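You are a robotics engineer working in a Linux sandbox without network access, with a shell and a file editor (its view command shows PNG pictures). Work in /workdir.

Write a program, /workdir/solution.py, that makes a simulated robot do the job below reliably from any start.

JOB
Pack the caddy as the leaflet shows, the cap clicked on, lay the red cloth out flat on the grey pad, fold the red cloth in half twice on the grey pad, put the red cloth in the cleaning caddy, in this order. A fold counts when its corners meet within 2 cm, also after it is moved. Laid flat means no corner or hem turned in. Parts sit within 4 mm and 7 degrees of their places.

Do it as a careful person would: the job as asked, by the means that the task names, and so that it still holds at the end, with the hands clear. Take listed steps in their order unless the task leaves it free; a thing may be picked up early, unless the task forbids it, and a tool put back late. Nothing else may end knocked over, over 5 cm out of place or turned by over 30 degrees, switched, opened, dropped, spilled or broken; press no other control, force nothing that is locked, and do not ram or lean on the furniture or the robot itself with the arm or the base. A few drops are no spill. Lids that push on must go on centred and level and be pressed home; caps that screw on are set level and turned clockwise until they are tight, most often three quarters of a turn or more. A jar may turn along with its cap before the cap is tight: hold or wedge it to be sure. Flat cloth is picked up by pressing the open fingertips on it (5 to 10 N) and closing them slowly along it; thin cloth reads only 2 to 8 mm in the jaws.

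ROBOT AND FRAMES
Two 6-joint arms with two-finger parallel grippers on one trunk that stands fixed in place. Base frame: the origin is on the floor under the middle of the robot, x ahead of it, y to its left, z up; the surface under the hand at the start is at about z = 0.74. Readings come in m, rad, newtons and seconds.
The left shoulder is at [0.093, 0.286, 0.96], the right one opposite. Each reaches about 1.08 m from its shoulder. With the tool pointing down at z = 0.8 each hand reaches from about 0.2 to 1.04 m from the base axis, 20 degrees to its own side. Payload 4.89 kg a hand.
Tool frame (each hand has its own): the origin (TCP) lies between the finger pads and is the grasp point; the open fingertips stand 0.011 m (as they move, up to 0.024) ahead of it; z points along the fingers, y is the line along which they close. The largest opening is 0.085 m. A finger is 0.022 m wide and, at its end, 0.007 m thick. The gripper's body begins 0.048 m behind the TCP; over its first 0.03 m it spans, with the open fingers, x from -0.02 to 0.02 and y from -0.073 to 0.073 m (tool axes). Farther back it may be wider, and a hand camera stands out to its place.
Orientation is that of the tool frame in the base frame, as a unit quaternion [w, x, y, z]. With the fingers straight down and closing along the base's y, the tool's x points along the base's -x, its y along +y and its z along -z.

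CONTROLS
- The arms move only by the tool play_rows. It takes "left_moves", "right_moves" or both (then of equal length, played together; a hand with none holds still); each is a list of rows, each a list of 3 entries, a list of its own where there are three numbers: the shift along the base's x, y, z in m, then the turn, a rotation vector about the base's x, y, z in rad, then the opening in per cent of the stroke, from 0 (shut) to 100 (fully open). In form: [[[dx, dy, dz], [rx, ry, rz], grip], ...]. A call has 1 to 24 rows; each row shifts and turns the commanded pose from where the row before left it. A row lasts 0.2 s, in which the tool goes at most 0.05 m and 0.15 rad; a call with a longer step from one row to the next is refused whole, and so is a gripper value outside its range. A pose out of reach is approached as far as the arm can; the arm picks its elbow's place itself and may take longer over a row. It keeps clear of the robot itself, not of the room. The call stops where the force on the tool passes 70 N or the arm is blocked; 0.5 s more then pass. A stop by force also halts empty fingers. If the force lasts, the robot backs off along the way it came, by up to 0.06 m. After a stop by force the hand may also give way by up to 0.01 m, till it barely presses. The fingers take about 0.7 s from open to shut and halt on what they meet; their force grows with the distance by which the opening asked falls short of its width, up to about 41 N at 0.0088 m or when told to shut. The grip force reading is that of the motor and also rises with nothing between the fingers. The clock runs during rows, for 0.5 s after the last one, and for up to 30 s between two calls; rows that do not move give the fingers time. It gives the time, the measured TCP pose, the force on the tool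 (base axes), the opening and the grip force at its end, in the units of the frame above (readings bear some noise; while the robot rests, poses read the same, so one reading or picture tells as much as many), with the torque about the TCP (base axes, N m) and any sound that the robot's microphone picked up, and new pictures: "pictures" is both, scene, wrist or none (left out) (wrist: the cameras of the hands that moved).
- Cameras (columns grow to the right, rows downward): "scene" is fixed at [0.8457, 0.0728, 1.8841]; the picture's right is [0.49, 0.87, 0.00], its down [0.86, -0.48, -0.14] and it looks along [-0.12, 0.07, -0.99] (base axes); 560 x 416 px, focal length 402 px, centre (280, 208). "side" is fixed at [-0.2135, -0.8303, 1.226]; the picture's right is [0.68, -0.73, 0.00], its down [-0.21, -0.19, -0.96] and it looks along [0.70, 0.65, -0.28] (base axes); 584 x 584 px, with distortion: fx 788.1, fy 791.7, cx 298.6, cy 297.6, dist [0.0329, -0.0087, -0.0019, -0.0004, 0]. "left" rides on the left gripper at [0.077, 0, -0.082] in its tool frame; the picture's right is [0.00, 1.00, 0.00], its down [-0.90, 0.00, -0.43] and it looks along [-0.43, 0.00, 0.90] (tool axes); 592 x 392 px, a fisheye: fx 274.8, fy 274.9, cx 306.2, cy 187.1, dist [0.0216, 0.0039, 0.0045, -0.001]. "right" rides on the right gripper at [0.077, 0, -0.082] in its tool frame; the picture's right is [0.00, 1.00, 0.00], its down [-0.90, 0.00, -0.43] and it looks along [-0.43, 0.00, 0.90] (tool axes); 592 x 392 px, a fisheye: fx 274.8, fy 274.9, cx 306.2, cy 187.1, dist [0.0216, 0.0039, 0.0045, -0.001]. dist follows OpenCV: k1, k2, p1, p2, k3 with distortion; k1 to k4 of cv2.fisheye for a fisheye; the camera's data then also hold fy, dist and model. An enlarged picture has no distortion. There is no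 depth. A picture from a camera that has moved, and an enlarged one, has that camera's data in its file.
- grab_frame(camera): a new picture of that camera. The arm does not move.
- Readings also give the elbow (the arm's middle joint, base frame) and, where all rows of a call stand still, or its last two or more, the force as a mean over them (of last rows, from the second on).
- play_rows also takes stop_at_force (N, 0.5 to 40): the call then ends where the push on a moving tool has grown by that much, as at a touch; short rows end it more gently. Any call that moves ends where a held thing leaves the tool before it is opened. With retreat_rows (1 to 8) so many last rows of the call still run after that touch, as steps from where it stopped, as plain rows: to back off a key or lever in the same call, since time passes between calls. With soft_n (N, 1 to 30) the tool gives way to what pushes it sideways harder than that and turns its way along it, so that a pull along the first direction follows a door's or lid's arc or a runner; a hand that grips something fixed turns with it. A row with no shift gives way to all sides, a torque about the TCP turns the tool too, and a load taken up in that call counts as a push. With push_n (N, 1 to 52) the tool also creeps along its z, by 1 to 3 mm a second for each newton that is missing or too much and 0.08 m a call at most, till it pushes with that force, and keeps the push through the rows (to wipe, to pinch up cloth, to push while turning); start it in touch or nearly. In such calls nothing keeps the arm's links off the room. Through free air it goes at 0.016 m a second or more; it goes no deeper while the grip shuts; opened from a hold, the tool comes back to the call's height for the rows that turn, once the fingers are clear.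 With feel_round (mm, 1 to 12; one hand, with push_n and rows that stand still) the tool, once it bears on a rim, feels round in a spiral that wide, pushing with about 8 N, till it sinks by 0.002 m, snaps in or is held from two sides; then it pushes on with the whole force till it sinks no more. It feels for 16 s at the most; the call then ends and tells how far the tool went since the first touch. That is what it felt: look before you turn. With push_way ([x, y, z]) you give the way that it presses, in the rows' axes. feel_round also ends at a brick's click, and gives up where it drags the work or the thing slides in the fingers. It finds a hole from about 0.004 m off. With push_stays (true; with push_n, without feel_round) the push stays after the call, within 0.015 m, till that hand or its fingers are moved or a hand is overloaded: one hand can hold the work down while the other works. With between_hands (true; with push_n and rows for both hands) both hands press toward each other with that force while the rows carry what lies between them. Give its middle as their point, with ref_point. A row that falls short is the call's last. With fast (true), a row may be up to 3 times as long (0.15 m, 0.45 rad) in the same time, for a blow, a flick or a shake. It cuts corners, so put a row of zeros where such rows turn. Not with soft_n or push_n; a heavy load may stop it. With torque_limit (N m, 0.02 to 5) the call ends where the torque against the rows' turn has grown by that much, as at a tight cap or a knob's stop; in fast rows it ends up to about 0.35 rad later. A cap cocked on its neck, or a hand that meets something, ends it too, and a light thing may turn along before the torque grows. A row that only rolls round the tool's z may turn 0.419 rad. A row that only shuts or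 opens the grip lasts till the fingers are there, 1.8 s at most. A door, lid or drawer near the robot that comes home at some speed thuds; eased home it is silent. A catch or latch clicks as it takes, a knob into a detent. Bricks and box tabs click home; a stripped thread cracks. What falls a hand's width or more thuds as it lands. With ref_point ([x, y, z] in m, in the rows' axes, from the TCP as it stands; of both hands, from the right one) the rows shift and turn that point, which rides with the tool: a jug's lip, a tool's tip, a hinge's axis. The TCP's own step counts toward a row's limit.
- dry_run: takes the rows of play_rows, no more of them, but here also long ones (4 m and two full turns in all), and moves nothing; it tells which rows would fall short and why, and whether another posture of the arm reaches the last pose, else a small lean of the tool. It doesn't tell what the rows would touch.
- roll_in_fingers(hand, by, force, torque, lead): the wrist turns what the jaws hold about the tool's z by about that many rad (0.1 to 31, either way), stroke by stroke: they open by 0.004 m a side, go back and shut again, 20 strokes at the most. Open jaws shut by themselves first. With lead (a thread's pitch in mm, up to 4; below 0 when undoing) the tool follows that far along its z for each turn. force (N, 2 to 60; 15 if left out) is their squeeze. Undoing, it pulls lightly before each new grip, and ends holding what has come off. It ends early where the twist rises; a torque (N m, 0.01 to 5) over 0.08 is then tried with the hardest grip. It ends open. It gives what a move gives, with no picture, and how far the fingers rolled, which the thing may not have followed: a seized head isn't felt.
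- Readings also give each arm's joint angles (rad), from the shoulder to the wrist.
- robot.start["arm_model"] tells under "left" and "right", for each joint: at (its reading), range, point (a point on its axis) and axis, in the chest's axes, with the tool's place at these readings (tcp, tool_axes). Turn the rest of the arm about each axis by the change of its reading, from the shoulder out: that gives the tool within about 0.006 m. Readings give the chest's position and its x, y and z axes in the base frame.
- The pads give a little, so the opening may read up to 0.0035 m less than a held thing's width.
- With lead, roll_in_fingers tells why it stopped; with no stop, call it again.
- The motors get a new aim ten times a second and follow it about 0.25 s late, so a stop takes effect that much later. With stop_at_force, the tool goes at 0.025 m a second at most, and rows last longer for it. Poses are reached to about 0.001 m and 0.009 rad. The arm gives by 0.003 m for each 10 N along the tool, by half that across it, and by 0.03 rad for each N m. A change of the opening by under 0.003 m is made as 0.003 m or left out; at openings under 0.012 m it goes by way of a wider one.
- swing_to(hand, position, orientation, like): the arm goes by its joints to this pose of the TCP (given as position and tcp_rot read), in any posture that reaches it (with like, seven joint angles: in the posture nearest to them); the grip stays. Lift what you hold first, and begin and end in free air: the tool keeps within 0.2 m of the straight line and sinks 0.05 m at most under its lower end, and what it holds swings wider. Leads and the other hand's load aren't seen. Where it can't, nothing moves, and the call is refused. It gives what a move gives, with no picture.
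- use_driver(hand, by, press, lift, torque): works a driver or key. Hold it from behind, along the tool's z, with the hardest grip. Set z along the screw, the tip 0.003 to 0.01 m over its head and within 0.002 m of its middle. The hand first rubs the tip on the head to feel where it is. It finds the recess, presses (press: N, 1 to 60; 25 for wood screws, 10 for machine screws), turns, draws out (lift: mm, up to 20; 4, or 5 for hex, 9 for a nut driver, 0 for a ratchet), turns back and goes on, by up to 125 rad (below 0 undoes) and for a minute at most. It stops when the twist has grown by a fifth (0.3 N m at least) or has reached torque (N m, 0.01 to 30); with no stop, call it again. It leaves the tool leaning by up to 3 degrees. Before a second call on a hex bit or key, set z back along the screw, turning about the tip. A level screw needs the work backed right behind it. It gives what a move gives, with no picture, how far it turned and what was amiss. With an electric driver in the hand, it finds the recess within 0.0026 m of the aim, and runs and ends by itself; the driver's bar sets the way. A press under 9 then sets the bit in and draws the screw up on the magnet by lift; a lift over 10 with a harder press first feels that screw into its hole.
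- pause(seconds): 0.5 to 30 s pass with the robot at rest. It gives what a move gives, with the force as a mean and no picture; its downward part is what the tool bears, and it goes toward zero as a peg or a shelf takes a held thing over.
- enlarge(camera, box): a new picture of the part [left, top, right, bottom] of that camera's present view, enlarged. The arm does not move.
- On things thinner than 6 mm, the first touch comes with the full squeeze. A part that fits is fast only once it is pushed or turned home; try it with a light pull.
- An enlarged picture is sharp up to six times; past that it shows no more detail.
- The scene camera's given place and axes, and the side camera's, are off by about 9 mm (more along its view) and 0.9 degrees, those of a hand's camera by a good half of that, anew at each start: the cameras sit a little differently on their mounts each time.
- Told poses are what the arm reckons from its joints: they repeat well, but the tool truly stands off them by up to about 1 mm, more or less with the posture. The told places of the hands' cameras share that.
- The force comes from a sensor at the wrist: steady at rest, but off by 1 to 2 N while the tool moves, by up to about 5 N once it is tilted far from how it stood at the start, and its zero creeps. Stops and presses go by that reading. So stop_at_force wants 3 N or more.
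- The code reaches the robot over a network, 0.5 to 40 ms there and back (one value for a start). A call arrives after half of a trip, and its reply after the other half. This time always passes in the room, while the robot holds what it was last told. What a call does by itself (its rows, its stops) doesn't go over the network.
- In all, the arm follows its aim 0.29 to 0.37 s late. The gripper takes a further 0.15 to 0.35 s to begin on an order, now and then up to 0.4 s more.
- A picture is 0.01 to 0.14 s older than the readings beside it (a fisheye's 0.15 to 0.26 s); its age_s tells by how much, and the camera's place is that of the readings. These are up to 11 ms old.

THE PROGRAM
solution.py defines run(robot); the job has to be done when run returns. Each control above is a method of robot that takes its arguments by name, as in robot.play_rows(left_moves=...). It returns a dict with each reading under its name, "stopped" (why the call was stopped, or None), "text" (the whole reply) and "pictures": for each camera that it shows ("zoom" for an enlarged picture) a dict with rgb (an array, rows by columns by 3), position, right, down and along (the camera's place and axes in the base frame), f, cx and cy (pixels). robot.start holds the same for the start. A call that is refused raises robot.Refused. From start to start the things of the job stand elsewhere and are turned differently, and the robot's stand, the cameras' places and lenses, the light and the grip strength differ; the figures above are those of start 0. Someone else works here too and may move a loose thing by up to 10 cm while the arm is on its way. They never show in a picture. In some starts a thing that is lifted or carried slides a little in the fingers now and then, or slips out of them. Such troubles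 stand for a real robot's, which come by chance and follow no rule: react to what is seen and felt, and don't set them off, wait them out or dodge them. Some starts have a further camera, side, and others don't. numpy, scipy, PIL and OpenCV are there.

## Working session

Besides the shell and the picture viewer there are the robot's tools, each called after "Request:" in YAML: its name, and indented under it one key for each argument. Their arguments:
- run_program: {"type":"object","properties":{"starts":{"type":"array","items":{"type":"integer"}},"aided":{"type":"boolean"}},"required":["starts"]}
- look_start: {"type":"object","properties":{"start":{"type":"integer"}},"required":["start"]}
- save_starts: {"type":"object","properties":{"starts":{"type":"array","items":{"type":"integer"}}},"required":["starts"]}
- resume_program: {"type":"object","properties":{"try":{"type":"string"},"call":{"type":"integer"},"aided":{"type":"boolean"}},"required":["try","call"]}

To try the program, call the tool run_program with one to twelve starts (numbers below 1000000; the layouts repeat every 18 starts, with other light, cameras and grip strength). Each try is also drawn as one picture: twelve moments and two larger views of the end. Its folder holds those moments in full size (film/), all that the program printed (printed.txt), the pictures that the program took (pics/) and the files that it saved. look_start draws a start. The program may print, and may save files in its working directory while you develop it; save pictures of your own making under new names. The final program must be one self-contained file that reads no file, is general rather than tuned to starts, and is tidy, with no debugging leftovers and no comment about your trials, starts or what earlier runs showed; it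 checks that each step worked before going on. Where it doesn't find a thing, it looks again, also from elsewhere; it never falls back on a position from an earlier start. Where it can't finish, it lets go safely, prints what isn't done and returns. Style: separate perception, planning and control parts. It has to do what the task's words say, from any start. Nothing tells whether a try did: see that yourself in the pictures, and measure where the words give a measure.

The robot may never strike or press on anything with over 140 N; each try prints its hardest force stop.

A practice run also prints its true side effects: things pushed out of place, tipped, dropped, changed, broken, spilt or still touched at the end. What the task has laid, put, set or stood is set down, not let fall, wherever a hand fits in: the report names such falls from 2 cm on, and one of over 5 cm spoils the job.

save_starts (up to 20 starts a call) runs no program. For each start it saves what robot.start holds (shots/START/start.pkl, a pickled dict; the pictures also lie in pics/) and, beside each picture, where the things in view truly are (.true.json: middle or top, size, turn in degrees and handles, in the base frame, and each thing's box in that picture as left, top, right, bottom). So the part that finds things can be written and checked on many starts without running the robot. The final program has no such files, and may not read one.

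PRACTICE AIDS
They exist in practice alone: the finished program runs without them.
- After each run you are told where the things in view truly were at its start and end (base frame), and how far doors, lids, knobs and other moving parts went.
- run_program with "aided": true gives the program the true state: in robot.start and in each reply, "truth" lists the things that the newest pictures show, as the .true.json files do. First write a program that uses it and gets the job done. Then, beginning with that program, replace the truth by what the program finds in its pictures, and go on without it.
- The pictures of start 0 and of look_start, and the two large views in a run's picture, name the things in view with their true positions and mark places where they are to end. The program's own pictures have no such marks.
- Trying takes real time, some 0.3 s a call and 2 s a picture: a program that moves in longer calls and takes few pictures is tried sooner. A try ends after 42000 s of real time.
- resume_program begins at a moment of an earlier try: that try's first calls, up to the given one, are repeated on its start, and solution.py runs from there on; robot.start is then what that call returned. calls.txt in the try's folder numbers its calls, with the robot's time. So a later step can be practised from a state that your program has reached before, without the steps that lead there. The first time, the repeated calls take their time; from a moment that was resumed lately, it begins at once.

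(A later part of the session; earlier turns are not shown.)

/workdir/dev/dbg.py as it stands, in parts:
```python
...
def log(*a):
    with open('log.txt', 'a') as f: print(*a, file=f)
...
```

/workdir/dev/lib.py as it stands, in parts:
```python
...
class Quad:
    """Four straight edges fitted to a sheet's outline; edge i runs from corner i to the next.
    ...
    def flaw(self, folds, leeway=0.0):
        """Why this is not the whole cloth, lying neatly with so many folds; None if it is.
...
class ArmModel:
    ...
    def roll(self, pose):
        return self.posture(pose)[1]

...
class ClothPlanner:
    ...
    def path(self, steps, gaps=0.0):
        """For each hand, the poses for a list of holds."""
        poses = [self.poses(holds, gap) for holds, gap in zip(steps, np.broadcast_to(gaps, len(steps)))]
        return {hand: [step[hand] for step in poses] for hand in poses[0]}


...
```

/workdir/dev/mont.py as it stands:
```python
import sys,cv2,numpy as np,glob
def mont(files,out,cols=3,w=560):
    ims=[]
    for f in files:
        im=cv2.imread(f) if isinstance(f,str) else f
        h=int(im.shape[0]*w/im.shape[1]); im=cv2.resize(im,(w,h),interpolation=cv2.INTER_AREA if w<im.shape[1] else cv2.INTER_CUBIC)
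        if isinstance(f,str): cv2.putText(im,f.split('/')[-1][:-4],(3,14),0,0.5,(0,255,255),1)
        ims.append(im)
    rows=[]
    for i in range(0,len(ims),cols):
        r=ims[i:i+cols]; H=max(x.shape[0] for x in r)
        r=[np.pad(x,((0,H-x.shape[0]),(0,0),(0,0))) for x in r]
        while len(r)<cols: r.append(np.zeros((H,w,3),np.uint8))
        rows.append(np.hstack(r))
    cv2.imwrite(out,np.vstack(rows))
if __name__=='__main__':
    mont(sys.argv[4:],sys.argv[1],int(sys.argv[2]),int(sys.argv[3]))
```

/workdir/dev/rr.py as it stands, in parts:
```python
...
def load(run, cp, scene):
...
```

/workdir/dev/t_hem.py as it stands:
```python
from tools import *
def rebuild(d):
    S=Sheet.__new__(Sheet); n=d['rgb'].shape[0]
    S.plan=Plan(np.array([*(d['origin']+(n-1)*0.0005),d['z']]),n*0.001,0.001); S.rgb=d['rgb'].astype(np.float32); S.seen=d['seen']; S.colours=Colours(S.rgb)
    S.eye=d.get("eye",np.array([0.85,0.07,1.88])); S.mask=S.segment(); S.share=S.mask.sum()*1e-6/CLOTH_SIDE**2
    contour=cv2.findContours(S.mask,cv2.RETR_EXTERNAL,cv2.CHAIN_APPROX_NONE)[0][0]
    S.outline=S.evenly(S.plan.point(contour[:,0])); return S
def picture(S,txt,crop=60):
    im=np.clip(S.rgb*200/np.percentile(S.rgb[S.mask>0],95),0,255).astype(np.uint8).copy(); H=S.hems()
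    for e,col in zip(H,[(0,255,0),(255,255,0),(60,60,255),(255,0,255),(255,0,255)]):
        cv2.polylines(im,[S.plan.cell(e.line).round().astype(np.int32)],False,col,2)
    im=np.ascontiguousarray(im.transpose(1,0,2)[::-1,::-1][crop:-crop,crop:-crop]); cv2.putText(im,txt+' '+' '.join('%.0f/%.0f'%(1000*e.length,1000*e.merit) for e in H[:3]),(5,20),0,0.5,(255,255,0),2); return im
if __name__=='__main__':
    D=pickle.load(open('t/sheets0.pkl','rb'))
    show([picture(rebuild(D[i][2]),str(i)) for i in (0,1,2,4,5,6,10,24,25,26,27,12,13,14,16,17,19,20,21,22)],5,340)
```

```bash
cd /workdir/dev; grep -n "def finger_reach" -A5 src/*.py; cat t3.py; python3 t3.py 049; python3 t3.py 048
```

```text
src/50_kin.py:5:def finger_reach(gap):
src/50_kin.py-6-    """How far the fingertips stand ahead of the TCP at this opening."""
src/50_kin.py-7-    return 0.024 - 0.013 * (min(gap, STROKE) / STROKE) ** 2.4
src/50_kin.py-8-
src/50_kin.py-9-
src/50_kin.py-10-@functools.lru_cache(maxsize=64)
import glob,re,sys,numpy as np
np.set_printoptions(linewidth=200)
def C(l): return np.array(eval(re.search(r'\[\[.*?\]\]',l).group(0)),float)
for fn in sorted(sum((glob.glob('/workdir/runs/%s_*/log.txt'%r) for r in sys.argv[1:]),[])):
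    L=[l for l in open(fn) if not l.startswith('    t')]
    for i,l in enumerate(L):
        if not l.startswith('CHECKPOINT flat'): continue
        flat=C([x for x in L[:i] if x.startswith('SHEET')][-1])
        rest=[]
        for x in L[i+1:]:
            if x.startswith('CHECKPOINT flat'): break
            rest.append(x)
        g=lambda tag,n=0: ([x for x in rest if x.startswith(tag)][n:]+[None])[0]
        d,c,f2,st=g('  SHOT down'),g('  SHOT clamp'),g('  SHOT over'),g('  SHOT stowed')
        if not c: continue
        D,Cc=C(d),C(c); j=np.argsort(D[:,0])[:2]; s=np.argsort(D[:,0])[2:]
        l4=j[np.argmax(flat[j,0])]; l3=j[np.argmin(flat[j,0])]; l1=s[np.argmax(flat[s,0])]; l2=s[np.argmin(flat[s,0])]
        edge=0.59 if flat[:,0].mean()<805 else 0.64
        out='%s flatz %s | down L4 %s L3 %s | clamp L4-L3 %s gaps %s'%(fn[14:-8],(flat[[l1,l2,l3,l4],2]-744).astype(int),(D[l4]-[edge*1000,0,744])[[0,2]].astype(int),(D[l3]-[edge*1000,0,744])[[0,2]].astype(int),(Cc[l4]-Cc[l3]).astype(int),re.findall(r'gap ([\d.]+)',c))
        k=[n for n,x in enumerate(rest) if x.startswith('FOLD 2')]
        if k:
            F=C([x for x in rest[:k[0]] if x.startswith('SHEET')][-1]); out+=' | f2 L4 %s L3 %s'%((F[l4]-F[l2]).astype(int),(F[l3]-F[l2]).astype(int))
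        if st:
            F=C(st); out+=' | end 2d %.0f 3d %.0f'%(max(np.linalg.norm((a-b)[:2]) for a in F for b in F),max(np.linalg.norm((a-b)) for a in F for b in F))
        print(out)
049_start73 flatz [1 1 1 2] | down L4 [-28 -13] L3 [-24 -11] | clamp L4-L3 [-2 -7  0] gaps ['2.4', '2.4'] | f2 L4 [-3 -4  3] L3 [ -6 -11   5] | end 2d 10 3d 10
049_start74 flatz [6 1 1 2] | down L4 [-22 -21] L3 [-22 -18] | clamp L4-L3 [ 1  0 -1] gaps ['2.3', '2.3'] | f2 L4 [-1  0  9] L3 [-4 -4 11] | end 2d 8 3d 20
049_start76 flatz [ 3 11  1  1] | down L4 [-27  -3] L3 [-29  -2] | clamp L4-L3 [ 2 -5 -1] gaps ['2.8', '2.4'] | f2 L4 [ 7 -1  3] L3 [ 7 -3  1] | end 2d 10 3d 11
049_start76 flatz [4 6 6 6] | down L4 [-26 -11] L3 [-28  -1] | clamp L4-L3 [-1 -6 -1] gaps ['2.0', '2.4'] | f2 L4 [ 0 -3  8] L3 [ 2 -2  1] | end 2d 4 3d 11
049_start78 flatz [12  1  8  2] | down L4 [-24 -20] L3 [-26  -4] | clamp L4-L3 [-3 -3  0] gaps ['2.3', '2.7'] | f2 L4 [-6  3  5] L3 [-7 -1  1] | end 2d 8 3d 11
049_start80 flatz [ 1  1  7 19] | down L4 [-18 -21] L3 [-25  -8] | clamp L4-L3 [ 1 -4 -1] gaps ['2.9', '2.9'] | f2 L4 [-4 -2 14] L3 [-8 -5  0] | end 2d 8 3d 20
049_start81 flatz [9 1 1 1] | down L4 [-20 -20] L3 [-23 -19] | clamp L4-L3 [ 5  4 -1] gaps ['2.9', '2.5'] | f2 L4 [-3  2  6] L3 [-6 -2  5] | end 2d 10 3d 10
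049_start82 flatz [3 1 2 1] | down L4 [-20 -19] L3 [-21 -13] | clamp L4-L3 [-1  0 -1] gaps ['2.9', '2.3'] | f2 L4 [-1  4  9] L3 [0 7 2] | end 2d 13 3d 18
049_start83 flatz [1 1 1 1] | down L4 [-23 -19] L3 [-21 -15] | clamp L4-L3 [-2  7 -1] gaps ['2.4', '2.4'] | f2 L4 [0 2 2] L3 [-5 11  3] | end 2d 10 3d 10
049_start83 flatz [7 1 1 3] | down L4 [-23 -17] L3 [-22  -8] | clamp L4-L3 [  2  -2 -12] gaps ['2.4', '1.6']
049_start85 flatz [1 1 1 1] | down L4 [-23 -18] L3 [-23 -16] | clamp L4-L3 [ 1 -3 -1] gaps ['2.9', '2.9'] | f2 L4 [ 1 -2  3] L3 [-2 -6  2] | end 2d 9 3d 10
049_start87 flatz [11  1  8  1] | down L4 [-22 -21] L3 [-24  -5] | clamp L4-L3 [ 13   2 -17] gaps ['1.6', '2.9']
049_start88 flatz [1 1 1 1] | down L4 [-22 -22] L3 [-20 -17] | clamp L4-L3 [-2 -4 -1] gaps ['2.4', '2.8'] | f2 L4 [-1  1  4] L3 [-5 -6  1] | end 2d 9 3d 10
049_start89 flatz [1 5 3 5] | down L4 [-18 -23] L3 [-24 -12] | clamp L4-L3 [ 26 -12  -1] gaps ['2.8', '2.4'] | f2 L4 [19 -6 19] L3 [-2 -6  1]
048_start54 flatz [ 1 10  2  2] | down L4 [-26 -12] L3 [-21  -9] | clamp L4-L3 [-3  6 -1] gaps ['2.4', '2.8'] | f2 L4 [ 2 -1  2] L3 [0 5 3] | end 2d 7 3d 12
048_start55 flatz [2 1 1 1] | down L4 [-27 -16] L3 [-24 -13] | clamp L4-L3 [-3 -7 -1] gaps ['2.3', '2.7'] | f2 L4 [6 4 4] L3 [ 4 -4  4] | end 2d 17 3d 18
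048_start56 flatz [1 9 3 1] | down L4 [-23 -20] L3 [-24  -9] | clamp L4-L3 [-2 -3 -1] gaps ['2.5', '2.5'] | f2 L4 [5 7 0] L3 [ 7  5 -2] | end 2d 19 3d 20
048_start57 flatz [2 1 9 1] | down L4 [-28 -10] L3 [-28   0] | clamp L4-L3 [-1  2 -1] gaps ['2.3', '2.7'] | f2 L4 [3 2 4] L3 [2 2 2] | end 2d 7 3d 10
048_start58 flatz [ 8  1  1 12] | down L4 [-12 -27] L3 [-24 -11] | clamp L4-L3 [15 -7 -2] gaps ['2.3', '2.9'] | f2 L4 [15 15 21] L3 [ 5  2 12] | end 2d 29 3d 36
048_start59 flatz [ 7  2  5 12] | down L4 [-21 -19] L3 [-26  -4] | clamp L4-L3 [ 4 -1 -1] gaps ['2.4', '2.8'] | f2 L4 [ 5 -2 13] L3 [ 3 -2  3] | end 2d 9 3d 16
048_start61 flatz [ 1  6 13  1] | down L4 [-25  -8] L3 [-28  -4] | clamp L4-L3 [ 1 -2 -1] gaps ['2.5', '2.5'] | f2 L4 [3 2 3] L3 [ 4 -2  1] | end 2d 11 3d 13
048_start62 flatz [ 3  1  1 28] | down L4 [ -8 -28] L3 [-22 -17] | clamp L4-L3 [19  7 -1] gaps ['3.2', '2.9'] | f2 L4 [ 12 -18  16] L3 [ 2 -3  1] | end 2d 27 3d 35
048_start64 flatz [3 1 1 1] | down L4 [-20 -19] L3 [-22 -17] | clamp L4-L3 [ 2 -1 -1] gaps ['2.6', '2.6'] | f2 L4 [ 5 -1  1] L3 [2 7 2] | end 2d 19 3d 19
048_start66 flatz [5 6 6 1] | down L4 [-21 -13] L3 [-18  -3] | clamp L4-L3 [-4  4  0] gaps ['2.3', '2.3'] | f2 L4 [ 2 -5 -1] L3 [  6 -10  -4] | end 2d 16 3d 16
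048_start68 flatz [1 1 5 6] | down L4 [-21 -19] L3 [-26 -11] | clamp L4-L3 [ 2 -4 -1] gaps ['2.4', '2.4'] | f2 L4 [ 3 -2  8] L3 [ 4 -4  0] | end 2d 9 3d 11
```

```bash
cd /workdir/dev; cat t6.py; cat t7.py; python3 t7.py 049 048 047 2>&1 | tail -40
```

```text
from tools import *
import t_cloth,re,os
rows=[]
for fn in sorted(glob.glob('/workdir/runs/04[4-9]_*/log.txt')+glob.glob('/workdir/runs/05*/log.txt')):
    D=os.path.dirname(fn); ev=[]; last=None; folded=False
    for l in open(fn):
        if l.startswith('SHEET'): m=re.match(r'SHEET (\d+) +area (\S+)',l); last=(int(m[1]),float(m[2]))
        elif l.startswith('  PLAN'):
            pts=[np.array([float(v) for v in x.split()]) for x in re.findall(r'[lr] \[(.*?)\] yaw',l)]
            ev.append(dict(n=last[0],share=last[1],pts=pts,flip='FLIP' in l,span=0,gaps=[],folded=folded))
        elif l.startswith('  HUNG') and ev: ev[-1]['span']=float(l.split()[2]); ev[-1]['gaps']=re.findall(r'gap (\S+)',l)
        elif l.startswith('FOLD 1'): folded=True; ev[-1]['fold']=True
    for i,e in enumerate(ev):
        if e['share']>0.9 or e.get('fold'): continue
        togo=next((j-i for j in range(i,len(ev)) if ev[j]['share']>0.9),None)
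        try: S=t_cloth.rebuild(pickle.load(open(D+'/sheet%02d.pkl'%e['n'],'rb')))
        except Exception: continue
        kind,L,mer,near='one' if len(e['pts'])==1 else 'ends',0,0,0
        if kind=='ends':
            for h in S.hems():
                a,b=h.at(0.03)[0],h.at(h.length-0.03)[0]; d=cdist(np.array([a,b])[:,:2],np.array(e['pts'])[:,:2])
                if min(max(d[0,0],d[1,1]),max(d[0,1],d[1,0]))<0.056 and h.length>0.12: kind,L,mer,near='hem',h.length,h.merit,h.at(h.length/2)[1][0]<-0.8; break
        rows.append((D[14:],e['n'],kind,L,mer,bool(near),e['share'],ev[i+1]['share'] if i+1<len(ev) else None,togo,e['span'],e['gaps'],e['folded'],ev[i-1]['span'] if i else 0))
pickle.dump(rows,open('/tmp/rows.pkl','wb'))
import pickle,numpy as np
R=[r for r in pickle.load(open('/tmp/rows.pkl','rb')) if r[7] is not None]
def cls(r):
    if r[2]!='hem': return r[2]
    return 'hem%s%s'%('<16' if r[3]<0.16 else '<20' if r[3]<0.2 else '<26' if r[3]<0.26 else '>26',' near' if r[5] and r[1]>1 else '')
for folded in (False,True):
  for lo,hi in ((0,0.3),(0.3,0.45),(0.45,0.6),(0.6,0.9)):
    print('folded' if folded else 'fresh',lo,hi)
    for c in sorted(set(map(cls,R))):
        Q=[r for r in R if cls(r)==c and lo<=r[6]<hi and r[11]==folded]
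        if Q: print('   %-12s n %2d  share %.2f -> %.2f  togo %.1f (%s) span %.2f'%(c,len(Q),np.mean([r[6] for r in Q]),np.mean([r[7] for r in Q]),np.mean([r[8] or 12 for r in Q]),' '.join(str(r[8]) for r in Q[:16]),np.mean([r[9] for r in Q])))
   hem<26 near  n  1  share 0.51 -> 0.51  togo 2.0 (2) span 0.17
   hem>26       n  4  share 0.53 -> 0.91  togo 2.2 (6 1 1 1) span 0.22
fresh 0.6 0.9
   hem<26       n 13  share 0.69 -> 0.82  togo 2.2 (5 4 3 2 1 2 1 1 3 1 2 2 1) span 0.19
   hem>26       n 20  share 0.72 -> 0.98  togo 1.1 (1 1 1 1 1 1 1 1 2 1 1 1 1 1 1 1) span 0.22
   hem>26 near  n  2  share 0.88 -> 0.85  togo 1.5 (1 2) span 0.23
folded 0 0.3
   ends         n  9  share 0.24 -> 0.40  togo 10.4 (None 6 None None None None 4 15 9) span 0.21
   hem<16       n 11  share 0.22 -> 0.27  togo 10.1 (None 7 5 6 None None None None None 5 16) span 0.08
   hem<16 near  n  1  share 0.24 -> 0.27  togo 5.0 (5) span 0.08
   hem<26       n  1  share 0.27 -> 0.43  togo 4.0 (4) span 0.15
   hem>26       n  3  share 0.27 -> 0.37  togo 12.0 (None None None) span 0.21
   hem>26 near  n  3  share 0.26 -> 0.31  togo 9.0 (3 None None) span 0.23
   one          n  5  share 0.23 -> 0.30  togo 10.8 (6 None None None 12) span 0.00
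folded 0.3 0.45
   ends         n  4  share 0.34 -> 0.42  togo 10.2 (None None 6 11) span 0.22
   hem<16       n  6  share 0.39 -> 0.39  togo 10.8 (None None 16 None 7 6) span 0.08
   hem<16 near  n  3  share 0.36 -> 0.37  togo 9.3 (4 None None) span 0.07
   hem<20       n  3  share 0.44 -> 0.56  togo 8.0 (None 8 4) span 0.12
   hem<20 near  n  4  share 0.36 -> 0.46  togo 9.2 (2 None None 11) span 0.13
   hem<26       n 10  share 0.40 -> 0.52  togo 7.7 (5 3 3 None 2 13 5 17 12 5) span 0.17
   hem<26 near  n  2  share 0.42 -> 0.62  togo 6.5 (3 10) span 0.15
   hem>26       n  2  share 0.37 -> 0.56  togo 7.5 (3 None) span 0.23
   hem>26 near  n  1  share 0.30 -> 0.38  togo 18.0 (18) span 0.23
   one          n  3  share 0.41 -> 0.30  togo 9.7 (7 10 None) span 0.00
folded 0.45 0.6
   hem<16       n  1  share 0.46 -> 0.39  togo 14.0 (14) span 0.08
   hem<16 near  n  1  share 0.55 -> 0.41  togo 8.0 (8) span 0.08
   hem<20       n  5  share 0.55 -> 0.52  togo 10.2 (2 None None 13 None) span 0.13
   hem<20 near  n  4  share 0.47 -> 0.40  togo 6.8 (4 3 None 8) span 0.11
   hem<26       n  9  share 0.51 -> 0.62  togo 6.7 (4 3 None None 1 4 15 7 2) span 0.17
   hem<26 near  n  4  share 0.51 -> 0.50  togo 9.2 (9 14 5 9) span 0.16
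   hem>26       n  9  share 0.51 -> 0.49  togo 9.3 (1 None None 4 10 None 19 2 None) span 0.22
   hem>26 near  n  3  share 0.52 -> 0.51  togo 4.3 (6 4 3) span 0.20
folded 0.6 0.9
   hem<20       n  1  share 0.74 -> 0.63  togo 3.0 (3) span 0.13
   hem<26       n  6  share 0.64 -> 0.65  togo 5.2 (1 2 12 11 2 3) span 0.18
   hem<26 near  n  1  share 0.71 -> 0.75  togo 2.0 (2) span 0.24
   hem>26       n  9  share 0.71 -> 0.92  togo 1.1 (2 1 1 1 1 1 1 1 1) span 0.22
   hem>26 near  n  2  share 0.84 -> 0.76  togo 2.0 (2 2) span 0.23
```

```bash
cd /workdir/dev; python3 t7.py | head -40; cp -r src /workdir/v/src_ctx21
```

```text
fresh 0 0.3
   ends         n 14  share 0.22 -> 0.33  togo 7.1 (8 7 5 4 2 9 8 3 9 8 15 14 4 3) span 0.22
   hem<16       n  8  share 0.23 -> 0.33  togo 6.4 (6 4 3 5 4 4 13 12) span 0.06
   hem<20       n  9  share 0.23 -> 0.48  togo 3.1 (2 5 3 4 2 2 3 5 2) span 0.12
   hem<20 near  n  1  share 0.23 -> 0.36  togo 7.0 (7) span 0.06
   hem<26       n 16  share 0.24 -> 0.59  togo 2.6 (3 2 3 3 3 3 2 3 2 3 2 2 3 3 2 2) span 0.16
fresh 0.3 0.45
   ends         n  7  share 0.38 -> 0.46  togo 3.1 (2 2 2 6 5 3 2) span 0.25
   hem<16       n  4  share 0.40 -> 0.35  togo 7.2 (3 6 11 9) span 0.07
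   hem<16 near  n  2  share 0.34 -> 0.36  togo 7.0 (4 10) span 0.07
   hem<20       n  5  share 0.37 -> 0.50  togo 5.0 (3 7 5 8 2) span 0.14
   hem<20 near  n  4  share 0.42 -> 0.43  togo 5.5 (7 6 5 4) span 0.12
   hem<26       n  3  share 0.37 -> 0.57  togo 3.3 (3 3 4) span 0.22
   hem>26       n  1  share 0.45 -> 0.88  togo 3.0 (3) span 0.24
fresh 0.45 0.6
   hem<20       n  1  share 0.56 -> 0.67  togo 2.0 (2) span 0.13
   hem<26       n 21  share 0.52 -> 0.78  togo 1.8 (1 2 4 2 1 1 2 1 2 4 3 2 1 2 2 1) span 0.17
   hem<26 near  n  1  share 0.51 -> 0.51  togo 2.0 (2) span 0.17
   hem>26       n  4  share 0.53 -> 0.91  togo 2.2 (6 1 1 1) span 0.22
fresh 0.6 0.9
   hem<26       n 13  share 0.69 -> 0.82  togo 2.2 (5 4 3 2 1 2 1 1 3 1 2 2 1) span 0.19
   hem>26       n 20  share 0.72 -> 0.98  togo 1.1 (1 1 1 1 1 1 1 1 2 1 1 1 1 1 1 1) span 0.22
   hem>26 near  n  2  share 0.88 -> 0.85  togo 1.5 (1 2) span 0.23
folded 0 0.3
   ends         n  9  share 0.24 -> 0.40  togo 10.4 (None 6 None None None None 4 15 9) span 0.21
   hem<16       n 11  share 0.22 -> 0.27  togo 10.1 (None 7 5 6 None None None None None 5 16) span 0.08
   hem<16 near  n  1  share 0.24 -> 0.27  togo 5.0 (5) span 0.08
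   hem<26       n  1  share 0.27 -> 0.43  togo 4.0 (4) span 0.15
   hem>26       n  3  share 0.27 -> 0.37  togo 12.0 (None None None) span 0.21
   hem>26 near  n  3  share 0.26 -> 0.31  togo 9.0 (3 None None) span 0.23
   one          n  5  share 0.23 -> 0.30  togo 10.8 (6 None None None 12) span 0.00
folded 0.3 0.45
   ends         n  4  share 0.34 -> 0.42  togo 10.2 (None None 6 11) span 0.22
   hem<16       n  6  share 0.39 -> 0.39  togo 10.8 (None None 16 None 7 6) span 0.08
   hem<16 near  n  3  share 0.36 -> 0.37  togo 9.3 (4 None None) span 0.07
   hem<20       n  3  share 0.44 -> 0.56  togo 8.0 (None 8 4) span 0.12
   hem<20 near  n  4  share 0.36 -> 0.46  togo 9.2 (2 None None 11) span 0.13
   hem<26       n 10  share 0.40 -> 0.52  togo 7.7 (5 3 3 None 2 13 5 17 12 5) span 0.17
   hem<26 near  n  2  share 0.42 -> 0.62  togo 6.5 (3 10) span 0.15
   hem>26       n  2  share 0.37 -> 0.56  togo 7.5 (3 None) span 0.23
```

```bash
cd /workdir/dev; cat t2.py; cat > t8.py <<'E'
from tools import *
import t_cloth,re,os,sys
np.set_printoptions(linewidth=220,suppress=True)
def Q(D,n):
    try:
        S=t_cloth.rebuild(pickle.load(open(D+'/sheet%02d.pkl'%n,'rb')))
        if not hasattr(S,'eye'): S.eye=np.array([0.845,0.07,1.88])
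        q=Quad(S); return 'sh %.2f tuck %s lack %s len %s rag %.0f %s'%(S.share,(q.tucked*1000).round().astype(int),(q.lacking*1000).round().astype(int),(q.lengths*1000).round().astype(int),q.ragged*1000,'FLAT' if not q.flaw(0) else '-')
    except Exception as e: return repr(e)
for fn in sorted(sum((glob.glob('/workdir/runs/%s_*/log.txt'%r) for r in sys.argv[1:]),[])):
    D=os.path.dirname(fn); L=[l for l in open(fn) if l.startswith(('SHEET','  SMOOTH'))]
    for i,l in enumerate(L):
        if l.startswith('  SMOOTH'):
            a=[x for x in L[:i] if x.startswith('SHEET')][-1]; b=([x for x in L[i:] if x.startswith('SHEET')]+[None])[0]
            print(D[14:])
            for x in (a,b):
                if x:
                    n=int(x.split()[1]); C=np.array(eval(re.search(r'\[\[.*?\]\]',x).group(0)),float)
                    print('    ',n,Q(D,n),'z',(C[:,2]-744).astype(int),'true sides',np.linalg.norm(C-np.roll(C,1,0),axis=1).round().astype(int))
E
python3 t8.py 047 048 049
```

```text
from tools import *
import t_cloth,re,os
rows=[]
for fn in sorted(glob.glob('/workdir/runs/04[7-9]_*/sheet*.pkl')+glob.glob('/workdir/runs/05*/sheet*.pkl')):
    d=pickle.load(open(fn,'rb')); tc=d['true']
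    if len(tc)<4 or min(cdist(tc,tc)[0,2],cdist(tc,tc)[1,3])<0.36: continue
    S=t_cloth.rebuild(d)
    if S.share<0.96: continue
    try: q=Quad(S)
    except Exception as e: continue
    if q.flaw(0,0.014): continue
    eye=np.array(eval(re.search(r'\[.*\]',open(os.path.dirname(fn)+'/log.txt').readline()).group(0)))
    k=cdist(q.corners[:,:2],tc[:,:2]).argmin(1); t=tc[k]
    for i in range(4):
        o=unit(q.outs[i]+q.outs[i-1]); ins=-(t[i]-q.corners[i])@o
        tan=(q.corners[i]-eye)@o/(eye[2]-0.744)
        if q.blunt[i]>0.005 or ins>0.007: rows.append((q.blunt[i]*1000+10*tan,'%s c%d blunt %.1f tan %.2f -> %.1f | ins %.0f z %.0f'%(fn[14:-4],i,1000*q.blunt[i],tan,q.blunt[i]*1000+10*tan,1000*ins,1000*(t[i,2]-0.744))))
for r in sorted(rows)[::-1]: print(r[1])
047_start42
     44 sh 1.00 tuck [ 3  3  4 14] lack [ 3  7  4 17] len [294 299 296 297] rag 8 - z [ 1 20  1  1] true sides [288 289 288 285]
     45 sh 1.01 tuck [ 4  3  5 15] lack [ 4  7  5 15] len [295 296 298 298] rag 9 - z [ 1 20  1  1] true sides [286 291 285 285]
047_start42
     45 sh 1.01 tuck [ 4  3  5 15] lack [ 4  7  5 15] len [295 296 298 298] rag 9 - z [ 1 20  1  1] true sides [286 291 285 285]
     46 sh 1.01 tuck [ 4  3  5 15] lack [ 4  7  5 15] len [295 296 298 298] rag 9 - z [ 1 20  1  1] true sides [286 291 285 285]
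047_start43
     36 sh 1.00 tuck [ 4  3  7 17] lack [ 4 12  7 17] len [291 296 298 298] rag 10 - z [ 6 12  2  1] true sides [293 283 279 292]
     37 sh 1.00 tuck [ 4  3  2 17] lack [ 4 11  2 24] len [293 300 298 294] rag 10 - z [ 6 10  2  1] true sides [294 277 285 290]
047_start43
     37 sh 1.00 tuck [ 4  3  2 17] lack [ 4 11  2 24] len [293 300 298 294] rag 10 - z [ 6 10  2  1] true sides [294 277 285 290]
     38 sh 0.94 tuck [5 3 2 3] lack [ 5 10  4  3] len [292 274 298 283] rag 3 - z [ 6  7 -6  1] true sides [294 282 285 289]
047_start43
     42 sh 1.01 tuck [14  4  4  4] lack [15  4  7  4] len [296 296 297 299] rag 9 - z [2 1 2 2] true sides [294 286 283 294]
     43 sh 1.01 tuck [13  4  4  4] lack [15  4  8  4] len [297 295 297 297] rag 8 - z [2 1 1 2] true sides [295 284 284 292]
047_start43
     43 sh 1.01 tuck [13  4  4  4] lack [15  4  8  4] len [297 295 297 297] rag 8 - z [2 1 1 2] true sides [295 284 284 292]
     44 sh 1.01 tuck [14  5  4  5] lack [15  5  7  5] len [297 295 297 298] rag 9 - z [1 1 1 2] true sides [295 284 284 292]
047_start48
     40 sh 1.00 tuck [ 4  5 13  6] lack [ 6  5 20  8] len [298 299 290 295] rag 11 - z [ 1  3  7 17] true sides [294 296 291 274]
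     41 sh 0.99 tuck [ 3  6 12  7] lack [ 7  6 18  8] len [299 298 290 292] rag 9 - z [ 1  3  7 17] true sides [294 295 290 277]
047_start48
     41 sh 0.99 tuck [ 3  6 12  7] lack [ 7  6 18  8] len [299 298 290 292] rag 9 - z [ 1  3  7 17] true sides [294 295 290 277]
     42 sh 0.99 tuck [4 7 2 6] lack [6 7 7 8] len [298 298 291 293] rag 9 - z [ 1  3  7 17] true sides [294 295 290 277]
048_start54
     26 sh 0.99 tuck [ 5  5  8 13] lack [15  5  8 13] len [287 298 296 297] rag 7 - z [12  2  1  1] true sides [288 290 292 283]
     27 sh 0.99 tuck [ 4  5  8 11] lack [12  7  8 11] len [289 297 300 295] rag 6 FLAT z [10  2  2  1] true sides [289 292 293 284]
048_start56
     28 sh 1.00 tuck [ 7  5 11  7] lack [ 7 14 11 13] len [290 299 296 296] rag 8 - z [ 9  1  2 12] true sides [287 286 291 283]
     29 sh 1.00 tuck [ 7  2 11  8] lack [ 9 10 11  8] len [289 297 299 297] rag 7 FLAT z [9 1 1 9] true sides [288 288 291 287]
048_start56
     29 sh 1.00 tuck [ 7  2 11  8] lack [ 9 10 11  8] len [289 297 299 297] rag 7 FLAT z [9 1 1 9] true sides [288 288 291 287]
     30 sh 0.95 tuck [7 2 2 3] lack [10 10  2  3] len [289 282 299 280] rag 4 - z [ 3 -7  1  8] true sides [290 287 290 288]
048_start56
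     37 sh 0.99 tuck [7 3 9 7] lack [ 7 15  9  9] len [287 298 298 296] rag 7 - z [11  1  1 10] true sides [291 288 292 284]
     38 sh 0.99 tuck [7 2 9 3] lack [11 12  9  3] len [288 295 301 297] rag 8 - z [7 1 1 8] true sides [289 291 290 286]
048_start58
     26 sh 0.99 tuck [18  2  7  9] lack [18  6  7  9] len [292 294 296 297] rag 12 - z [ 1  1  6 20] true sides [282 287 294 275]
     27 sh 0.93 tuck [8 3 2 6] lack [ 8 30  2 26] len [280 289 291 284] rag 5 - z [ 1  1  6 18] true sides [279 282 287 275]
048_start58
     27 sh 0.93 tuck [8 3 2 6] lack [ 8 30  2 26] len [280 289 291 284] rag 5 - z [ 1  1  6 18] true sides [279 282 287 275]
     28 sh 0.88 tuck [9 1 2 3] lack [ 9 11  5  3] len [286 258 294 271] rag 5 - z [-13 -26   5  18] true sides [280 285 273 281]
048_start58
     32 sh 0.99 tuck [11  3  8  6] lack [11 12  8  7] len [290 295 296 296] rag 6 FLAT z [ 1  1  6 19] true sides [288 290 295 281]
     33 sh 0.99 tuck [10  2  8  6] lack [11 10  8  6] len [290 293 298 295] rag 6 FLAT z [ 1  1  5 19] true sides [288 290 293 281]
048_start58
     33 sh 0.99 tuck [10  2  8  6] lack [11 10  8  6] len [290 293 298 295] rag 6 FLAT z [ 1  1  5 19] true sides [288 290 293 281]
     34 sh 0.94 tuck [10  3  2  3] lack [10 24  2 13] len [286 282 289 289] rag 5 - z [ 0 -3  5 18] true sides [283 284 288 279]
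048_start58
     38 sh 0.98 tuck [ 6  6  2 10] lack [ 6  6 12 17] len [298 295 282 298] rag 8 - z [ 9 12  1  1] true sides [292 290 291 273]
     39 sh 0.99 tuck [3 7 2 4] lack [11  7 13  4] len [297 295 290 291] rag 4 FLAT z [ 8 12  1  1] true sides [291 291 290 291]
049_start74
     23 sh 0.99 tuck [5 8 1 2] lack [ 5 24  1 10] len [287 298 297 295] rag 5 - z [1 1 8 1] true sides [295 292 288 292]
     24 sh 0.98 tuck [5 5 0 1] lack [20  5  1  1] len [287 295 295 290] rag 5 - z [ 0  1  9 -3] true sides [294 291 294 287]
049_start74
     24 sh 0.98 tuck [5 5 0 1] lack [20  5  1  1] len [287 295 295 290] rag 5 - z [ 0  1  9 -3] true sides [294 291 294 287]
     25 sh 0.88 tuck [5 4 0 1] lack [ 7 10  0  6] len [287 266 295 260] rag 4 - z [-19   1   7 -19] true sides [294 284 291 284]
049_start74
     32 sh 0.99 tuck [ 8  3 10  3] lack [ 9 11 10  3] len [288 293 297 301] rag 9 - z [1 1 6 1] true sides [296 283 295 287]
     33 sh 0.98 tuck [7 3 9 4] lack [19  4 16  4] len [286 290 299 298] rag 8 - z [1 1 5 1] true sides [296 285 293 283]
049_start74
     33 sh 0.98 tuck [7 3 9 4] lack [19  4 16  4] len [286 290 299 298] rag 8 - z [1 1 5 1] true sides [296 285 293 283]
     34 sh 0.95 tuck [6 3 0 1] lack [10  9  0  1] len [290 282 299 281] rag 6 - z [-10  -5   5   1] true sides [293 284 294 289]
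049_start74
     38 sh 1.00 tuck [ 6 15  0  1] lack [ 6 19  0  2] len [295 296 295 299] rag 9 - z [ 3 15  1  1] true sides [297 281 293 291]
     39 sh 1.01 tuck [ 7 11  1  1] lack [ 7 15  1  4] len [295 295 297 294] rag 7 FLAT z [ 2 13  1 -2] true sides [296 287 295 293]
049_start74
     39 sh 1.01 tuck [ 7 11  1  1] lack [ 7 15  1  4] len [295 295 297 294] rag 7 FLAT z [ 2 13  1 -2] true sides [296 287 295 293]
     40 sh 0.92 tuck [ 8 10  0  1] lack [12 17  0  1] len [285 275 296 274] rag 6 - z [ -3  13 -12 -14] true sides [293 278 293 294]
049_start76
     50 sh 0.98 tuck [22  4 22  8] lack [25  6 22  8] len [290 295 295 297] rag 17 - z [ 3  1  6 27] true sides [284 277 275 276]
     51 sh 0.98 tuck [20  5  0  2] lack [23 10  0  2] len [290 295 298 294] rag 17 - z [ 3  1  5 28] true sides [284 278 275 277]
049_start76
     51 sh 0.98 tuck [20  5  0  2] lack [23 10  0  2] len [290 295 298 294] rag 17 - z [ 3  1  5 28] true sides [284 278 275 277]
     52 sh 0.86 tuck [19  6  0  2] lack [21  8  0  4] len [291 260 295 257] rag 10 - z [ -2   1 -31   7] true sides [282 279 254 258]
049_start76
     56 sh 1.00 tuck [ 7  8  0 15] lack [ 7 12  0 18] len [292 297 295 296] rag 9 - z [ 2 13  7  1] true sides [291 281 279 290]
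     57 sh 1.00 tuck [ 7 10  0 10] lack [ 7 10  0 15] len [295 298 294 294] rag 8 - z [ 2 16  6  1] true sides [290 287 282 291]
049_start76
     57 sh 1.00 tuck [ 7 10  0 10] lack [ 7 10  0 15] len [295 298 294 294] rag 8 - z [ 2 16  6  1] true sides [290 287 282 291]
     58 sh 0.99 tuck [ 8 12  0 10] lack [ 9 12  0 14] len [295 296 295 291] rag 14 - z [-1 16  3 -3] true sides [287 288 283 291]
049_start76
     65 sh 0.99 tuck [10  5  1  7] lack [10 12  1  9] len [291 297 296 296] rag 4 FLAT z [ 1 12  3  1] true sides [294 288 289 289]
     66 sh 0.99 tuck [9 5 1 7] lack [ 9 15  1 14] len [290 296 296 292] rag 4 FLAT z [ 1 11  3  1] true sides [293 289 285 288]
049_start76
     82 sh 0.99 tuck [18  6  3  5] lack [26  6  4  5] len [290 296 296 295] rag 10 - z [2 1 3 1] true sides [289 290 285 289]
     83 sh 0.98 tuck [12  7  0  2] lack [21  7  0  2] len [292 293 298 290] rag 5 FLAT z [ 2  1  1 -3] true sides [288 291 287 290]
049_start76
     83 sh 0.98 tuck [12  7  0  2] lack [21  7  0  2] len [292 293 298 290] rag 5 FLAT z [ 2  1  1 -3] true sides [288 291 287 290]
     84 sh 0.86 tuck [12  7  0  2] lack [19  8  0  2] len [292 258 298 253] rag 5 - z [ -3   1 -35 -30] true sides [274 290 267 290]
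049_start76
     91 sh 1.00 tuck [ 8 11  2  6] lack [ 8 12  2  9] len [295 297 296 294] rag 6 FLAT z [6 6 4 9] true sides [289 291 292 288]
     92 sh 1.00 tuck [8 7 1 6] lack [8 9 1 7] len [297 295 297 295] rag 4 FLAT z [6 6 4 6] true sides [291 292 292 293]
049_start78
     16 sh 1.01 tuck [ 7 11  2  6] lack [ 7 15  2  7] len [295 297 298 297] rag 6 FLAT z [ 1  8  2 15] true sides [288 292 295 286]
     17 sh 1.01 tuck [7 6 2 6] lack [ 8 12  2  6] len [293 295 300 296] rag 4 FLAT z [ 1  8  2 12] true sides [290 293 294 290]
049_start81
     11 sh 1.01 tuck [ 6 11  3  2] lack [14 11  7  2] len [294 298 297 298] rag 6 FLAT z [ 1  1 10  1] true sides [294 296 293 286]
     12 sh 1.00 tuck [6 9 2 3] lack [16  9 10  3] len [293 295 298 298] rag 4 FLAT z [1 1 9 1] true sides [293 296 291 287]
049_start83
     65 sh 0.98 tuck [13 10  6  5] lack [17 16  6  5] len [288 293 298 296] rag 9 - z [ 1 11 10  1] true sides [293 279 284 284]
     66 sh 0.99 tuck [ 6 10  3  4] lack [12 16  3  4] len [288 295 299 291] rag 7 - z [ 1 12 10  1] true sides [295 283 291 284]
049_start83
     66 sh 0.99 tuck [ 6 10  3  4] lack [12 16  3  4] len [288 295 299 291] rag 7 - z [ 1 12 10  1] true sides [295 283 291 284]
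     67 sh 0.91 tuck [6 5 3 1] lack [15  5  8  1] len [290 266 298 272] rag 4 - z [ -8  12   7 -14] true sides [295 283 292 282]
049_start87
     73 sh 0.99 tuck [9 6 5 5] lack [12 14  5  5] len [288 294 299 297] rag 6 - z [1 1 1 7] true sides [290 288 294 291]
     74 sh 0.99 tuck [10  6  4  0] lack [15 14  4  0] len [288 291 302 299] rag 6 - z [1 1 1 6] true sides [291 285 295 288]
049_start87
     74 sh 0.99 tuck [10  6  4  0] lack [15 14  4  0] len [288 291 302 299] rag 6 - z [1 1 1 6] true sides [291 285 295 288]
     75 sh 0.91 tuck [7 6 2 0] lack [11 14  2  1] len [288 273 299 268] rag 5 - z [  1 -15 -17   7] true sides [290 284 294 282]
049_start89
     52 sh 0.98 tuck [ 4  3 21  9] lack [11  7 21  9] len [285 295 296 296] rag 15 - z [ 2  1  3 12] true sides [264 286 292 276]
     53 sh 0.93 tuck [ 6  2 18  4] lack [ 6 27 18 26] len [282 289 289 285] rag 12 - z [ 7  1  3 18] true sides [265 285 283 276]
049_start89
     57 sh 0.99 tuck [ 3  3 19  6] lack [ 3 12 19  9] len [289 295 295 296] rag 13 - z [ 2  1  7 19] true sides [273 291 291 280]
     58 sh 0.93 tuck [ 6  2 15  3] lack [ 6 27 15 26] len [287 284 283 290] rag 10 - z [ 3  1  7 18] true sides [264 289 288 273]
049_start89
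     62 sh 0.98 tuck [ 4  3 18  5] lack [ 4 17 18  9] len [288 294 294 297] rag 12 - z [ 4  1  5 19] true sides [272 290 293 283]
     63 sh 1.00 tuck [ 5  2 13  5] lack [ 5  4 13 12] len [292 299 291 295] rag 20 - z [ 2  1  5 20] true sides [273 294 291 285]
049_start89
     63 sh 1.00 tuck [ 5  2 13  5] lack [ 5  4 13 12] len [292 299 291 295] rag 20 - z [ 2  1  5 20] true sides [273 294 291 285]
     64 sh 0.82 tuck [30 10 22 10] lack [112  10  22  10] len [235 301 304 251] rag 26 - z [ 2  3  4 19] true sides [267 275 182 287]
049_start89
     68 sh 0.99 tuck [ 2  3 14  5] lack [ 4  8 14  5] len [288 296 296 297] rag 9 - z [ 3  1  3 17] true sides [281 290 294 290]
     69 sh 0.89 tuck [10 10 15  4] lack [33 14 15 17] len [268 298 294 263] rag 13 - z [ 1  1  4 17] true sides [269 292 247 290]
```

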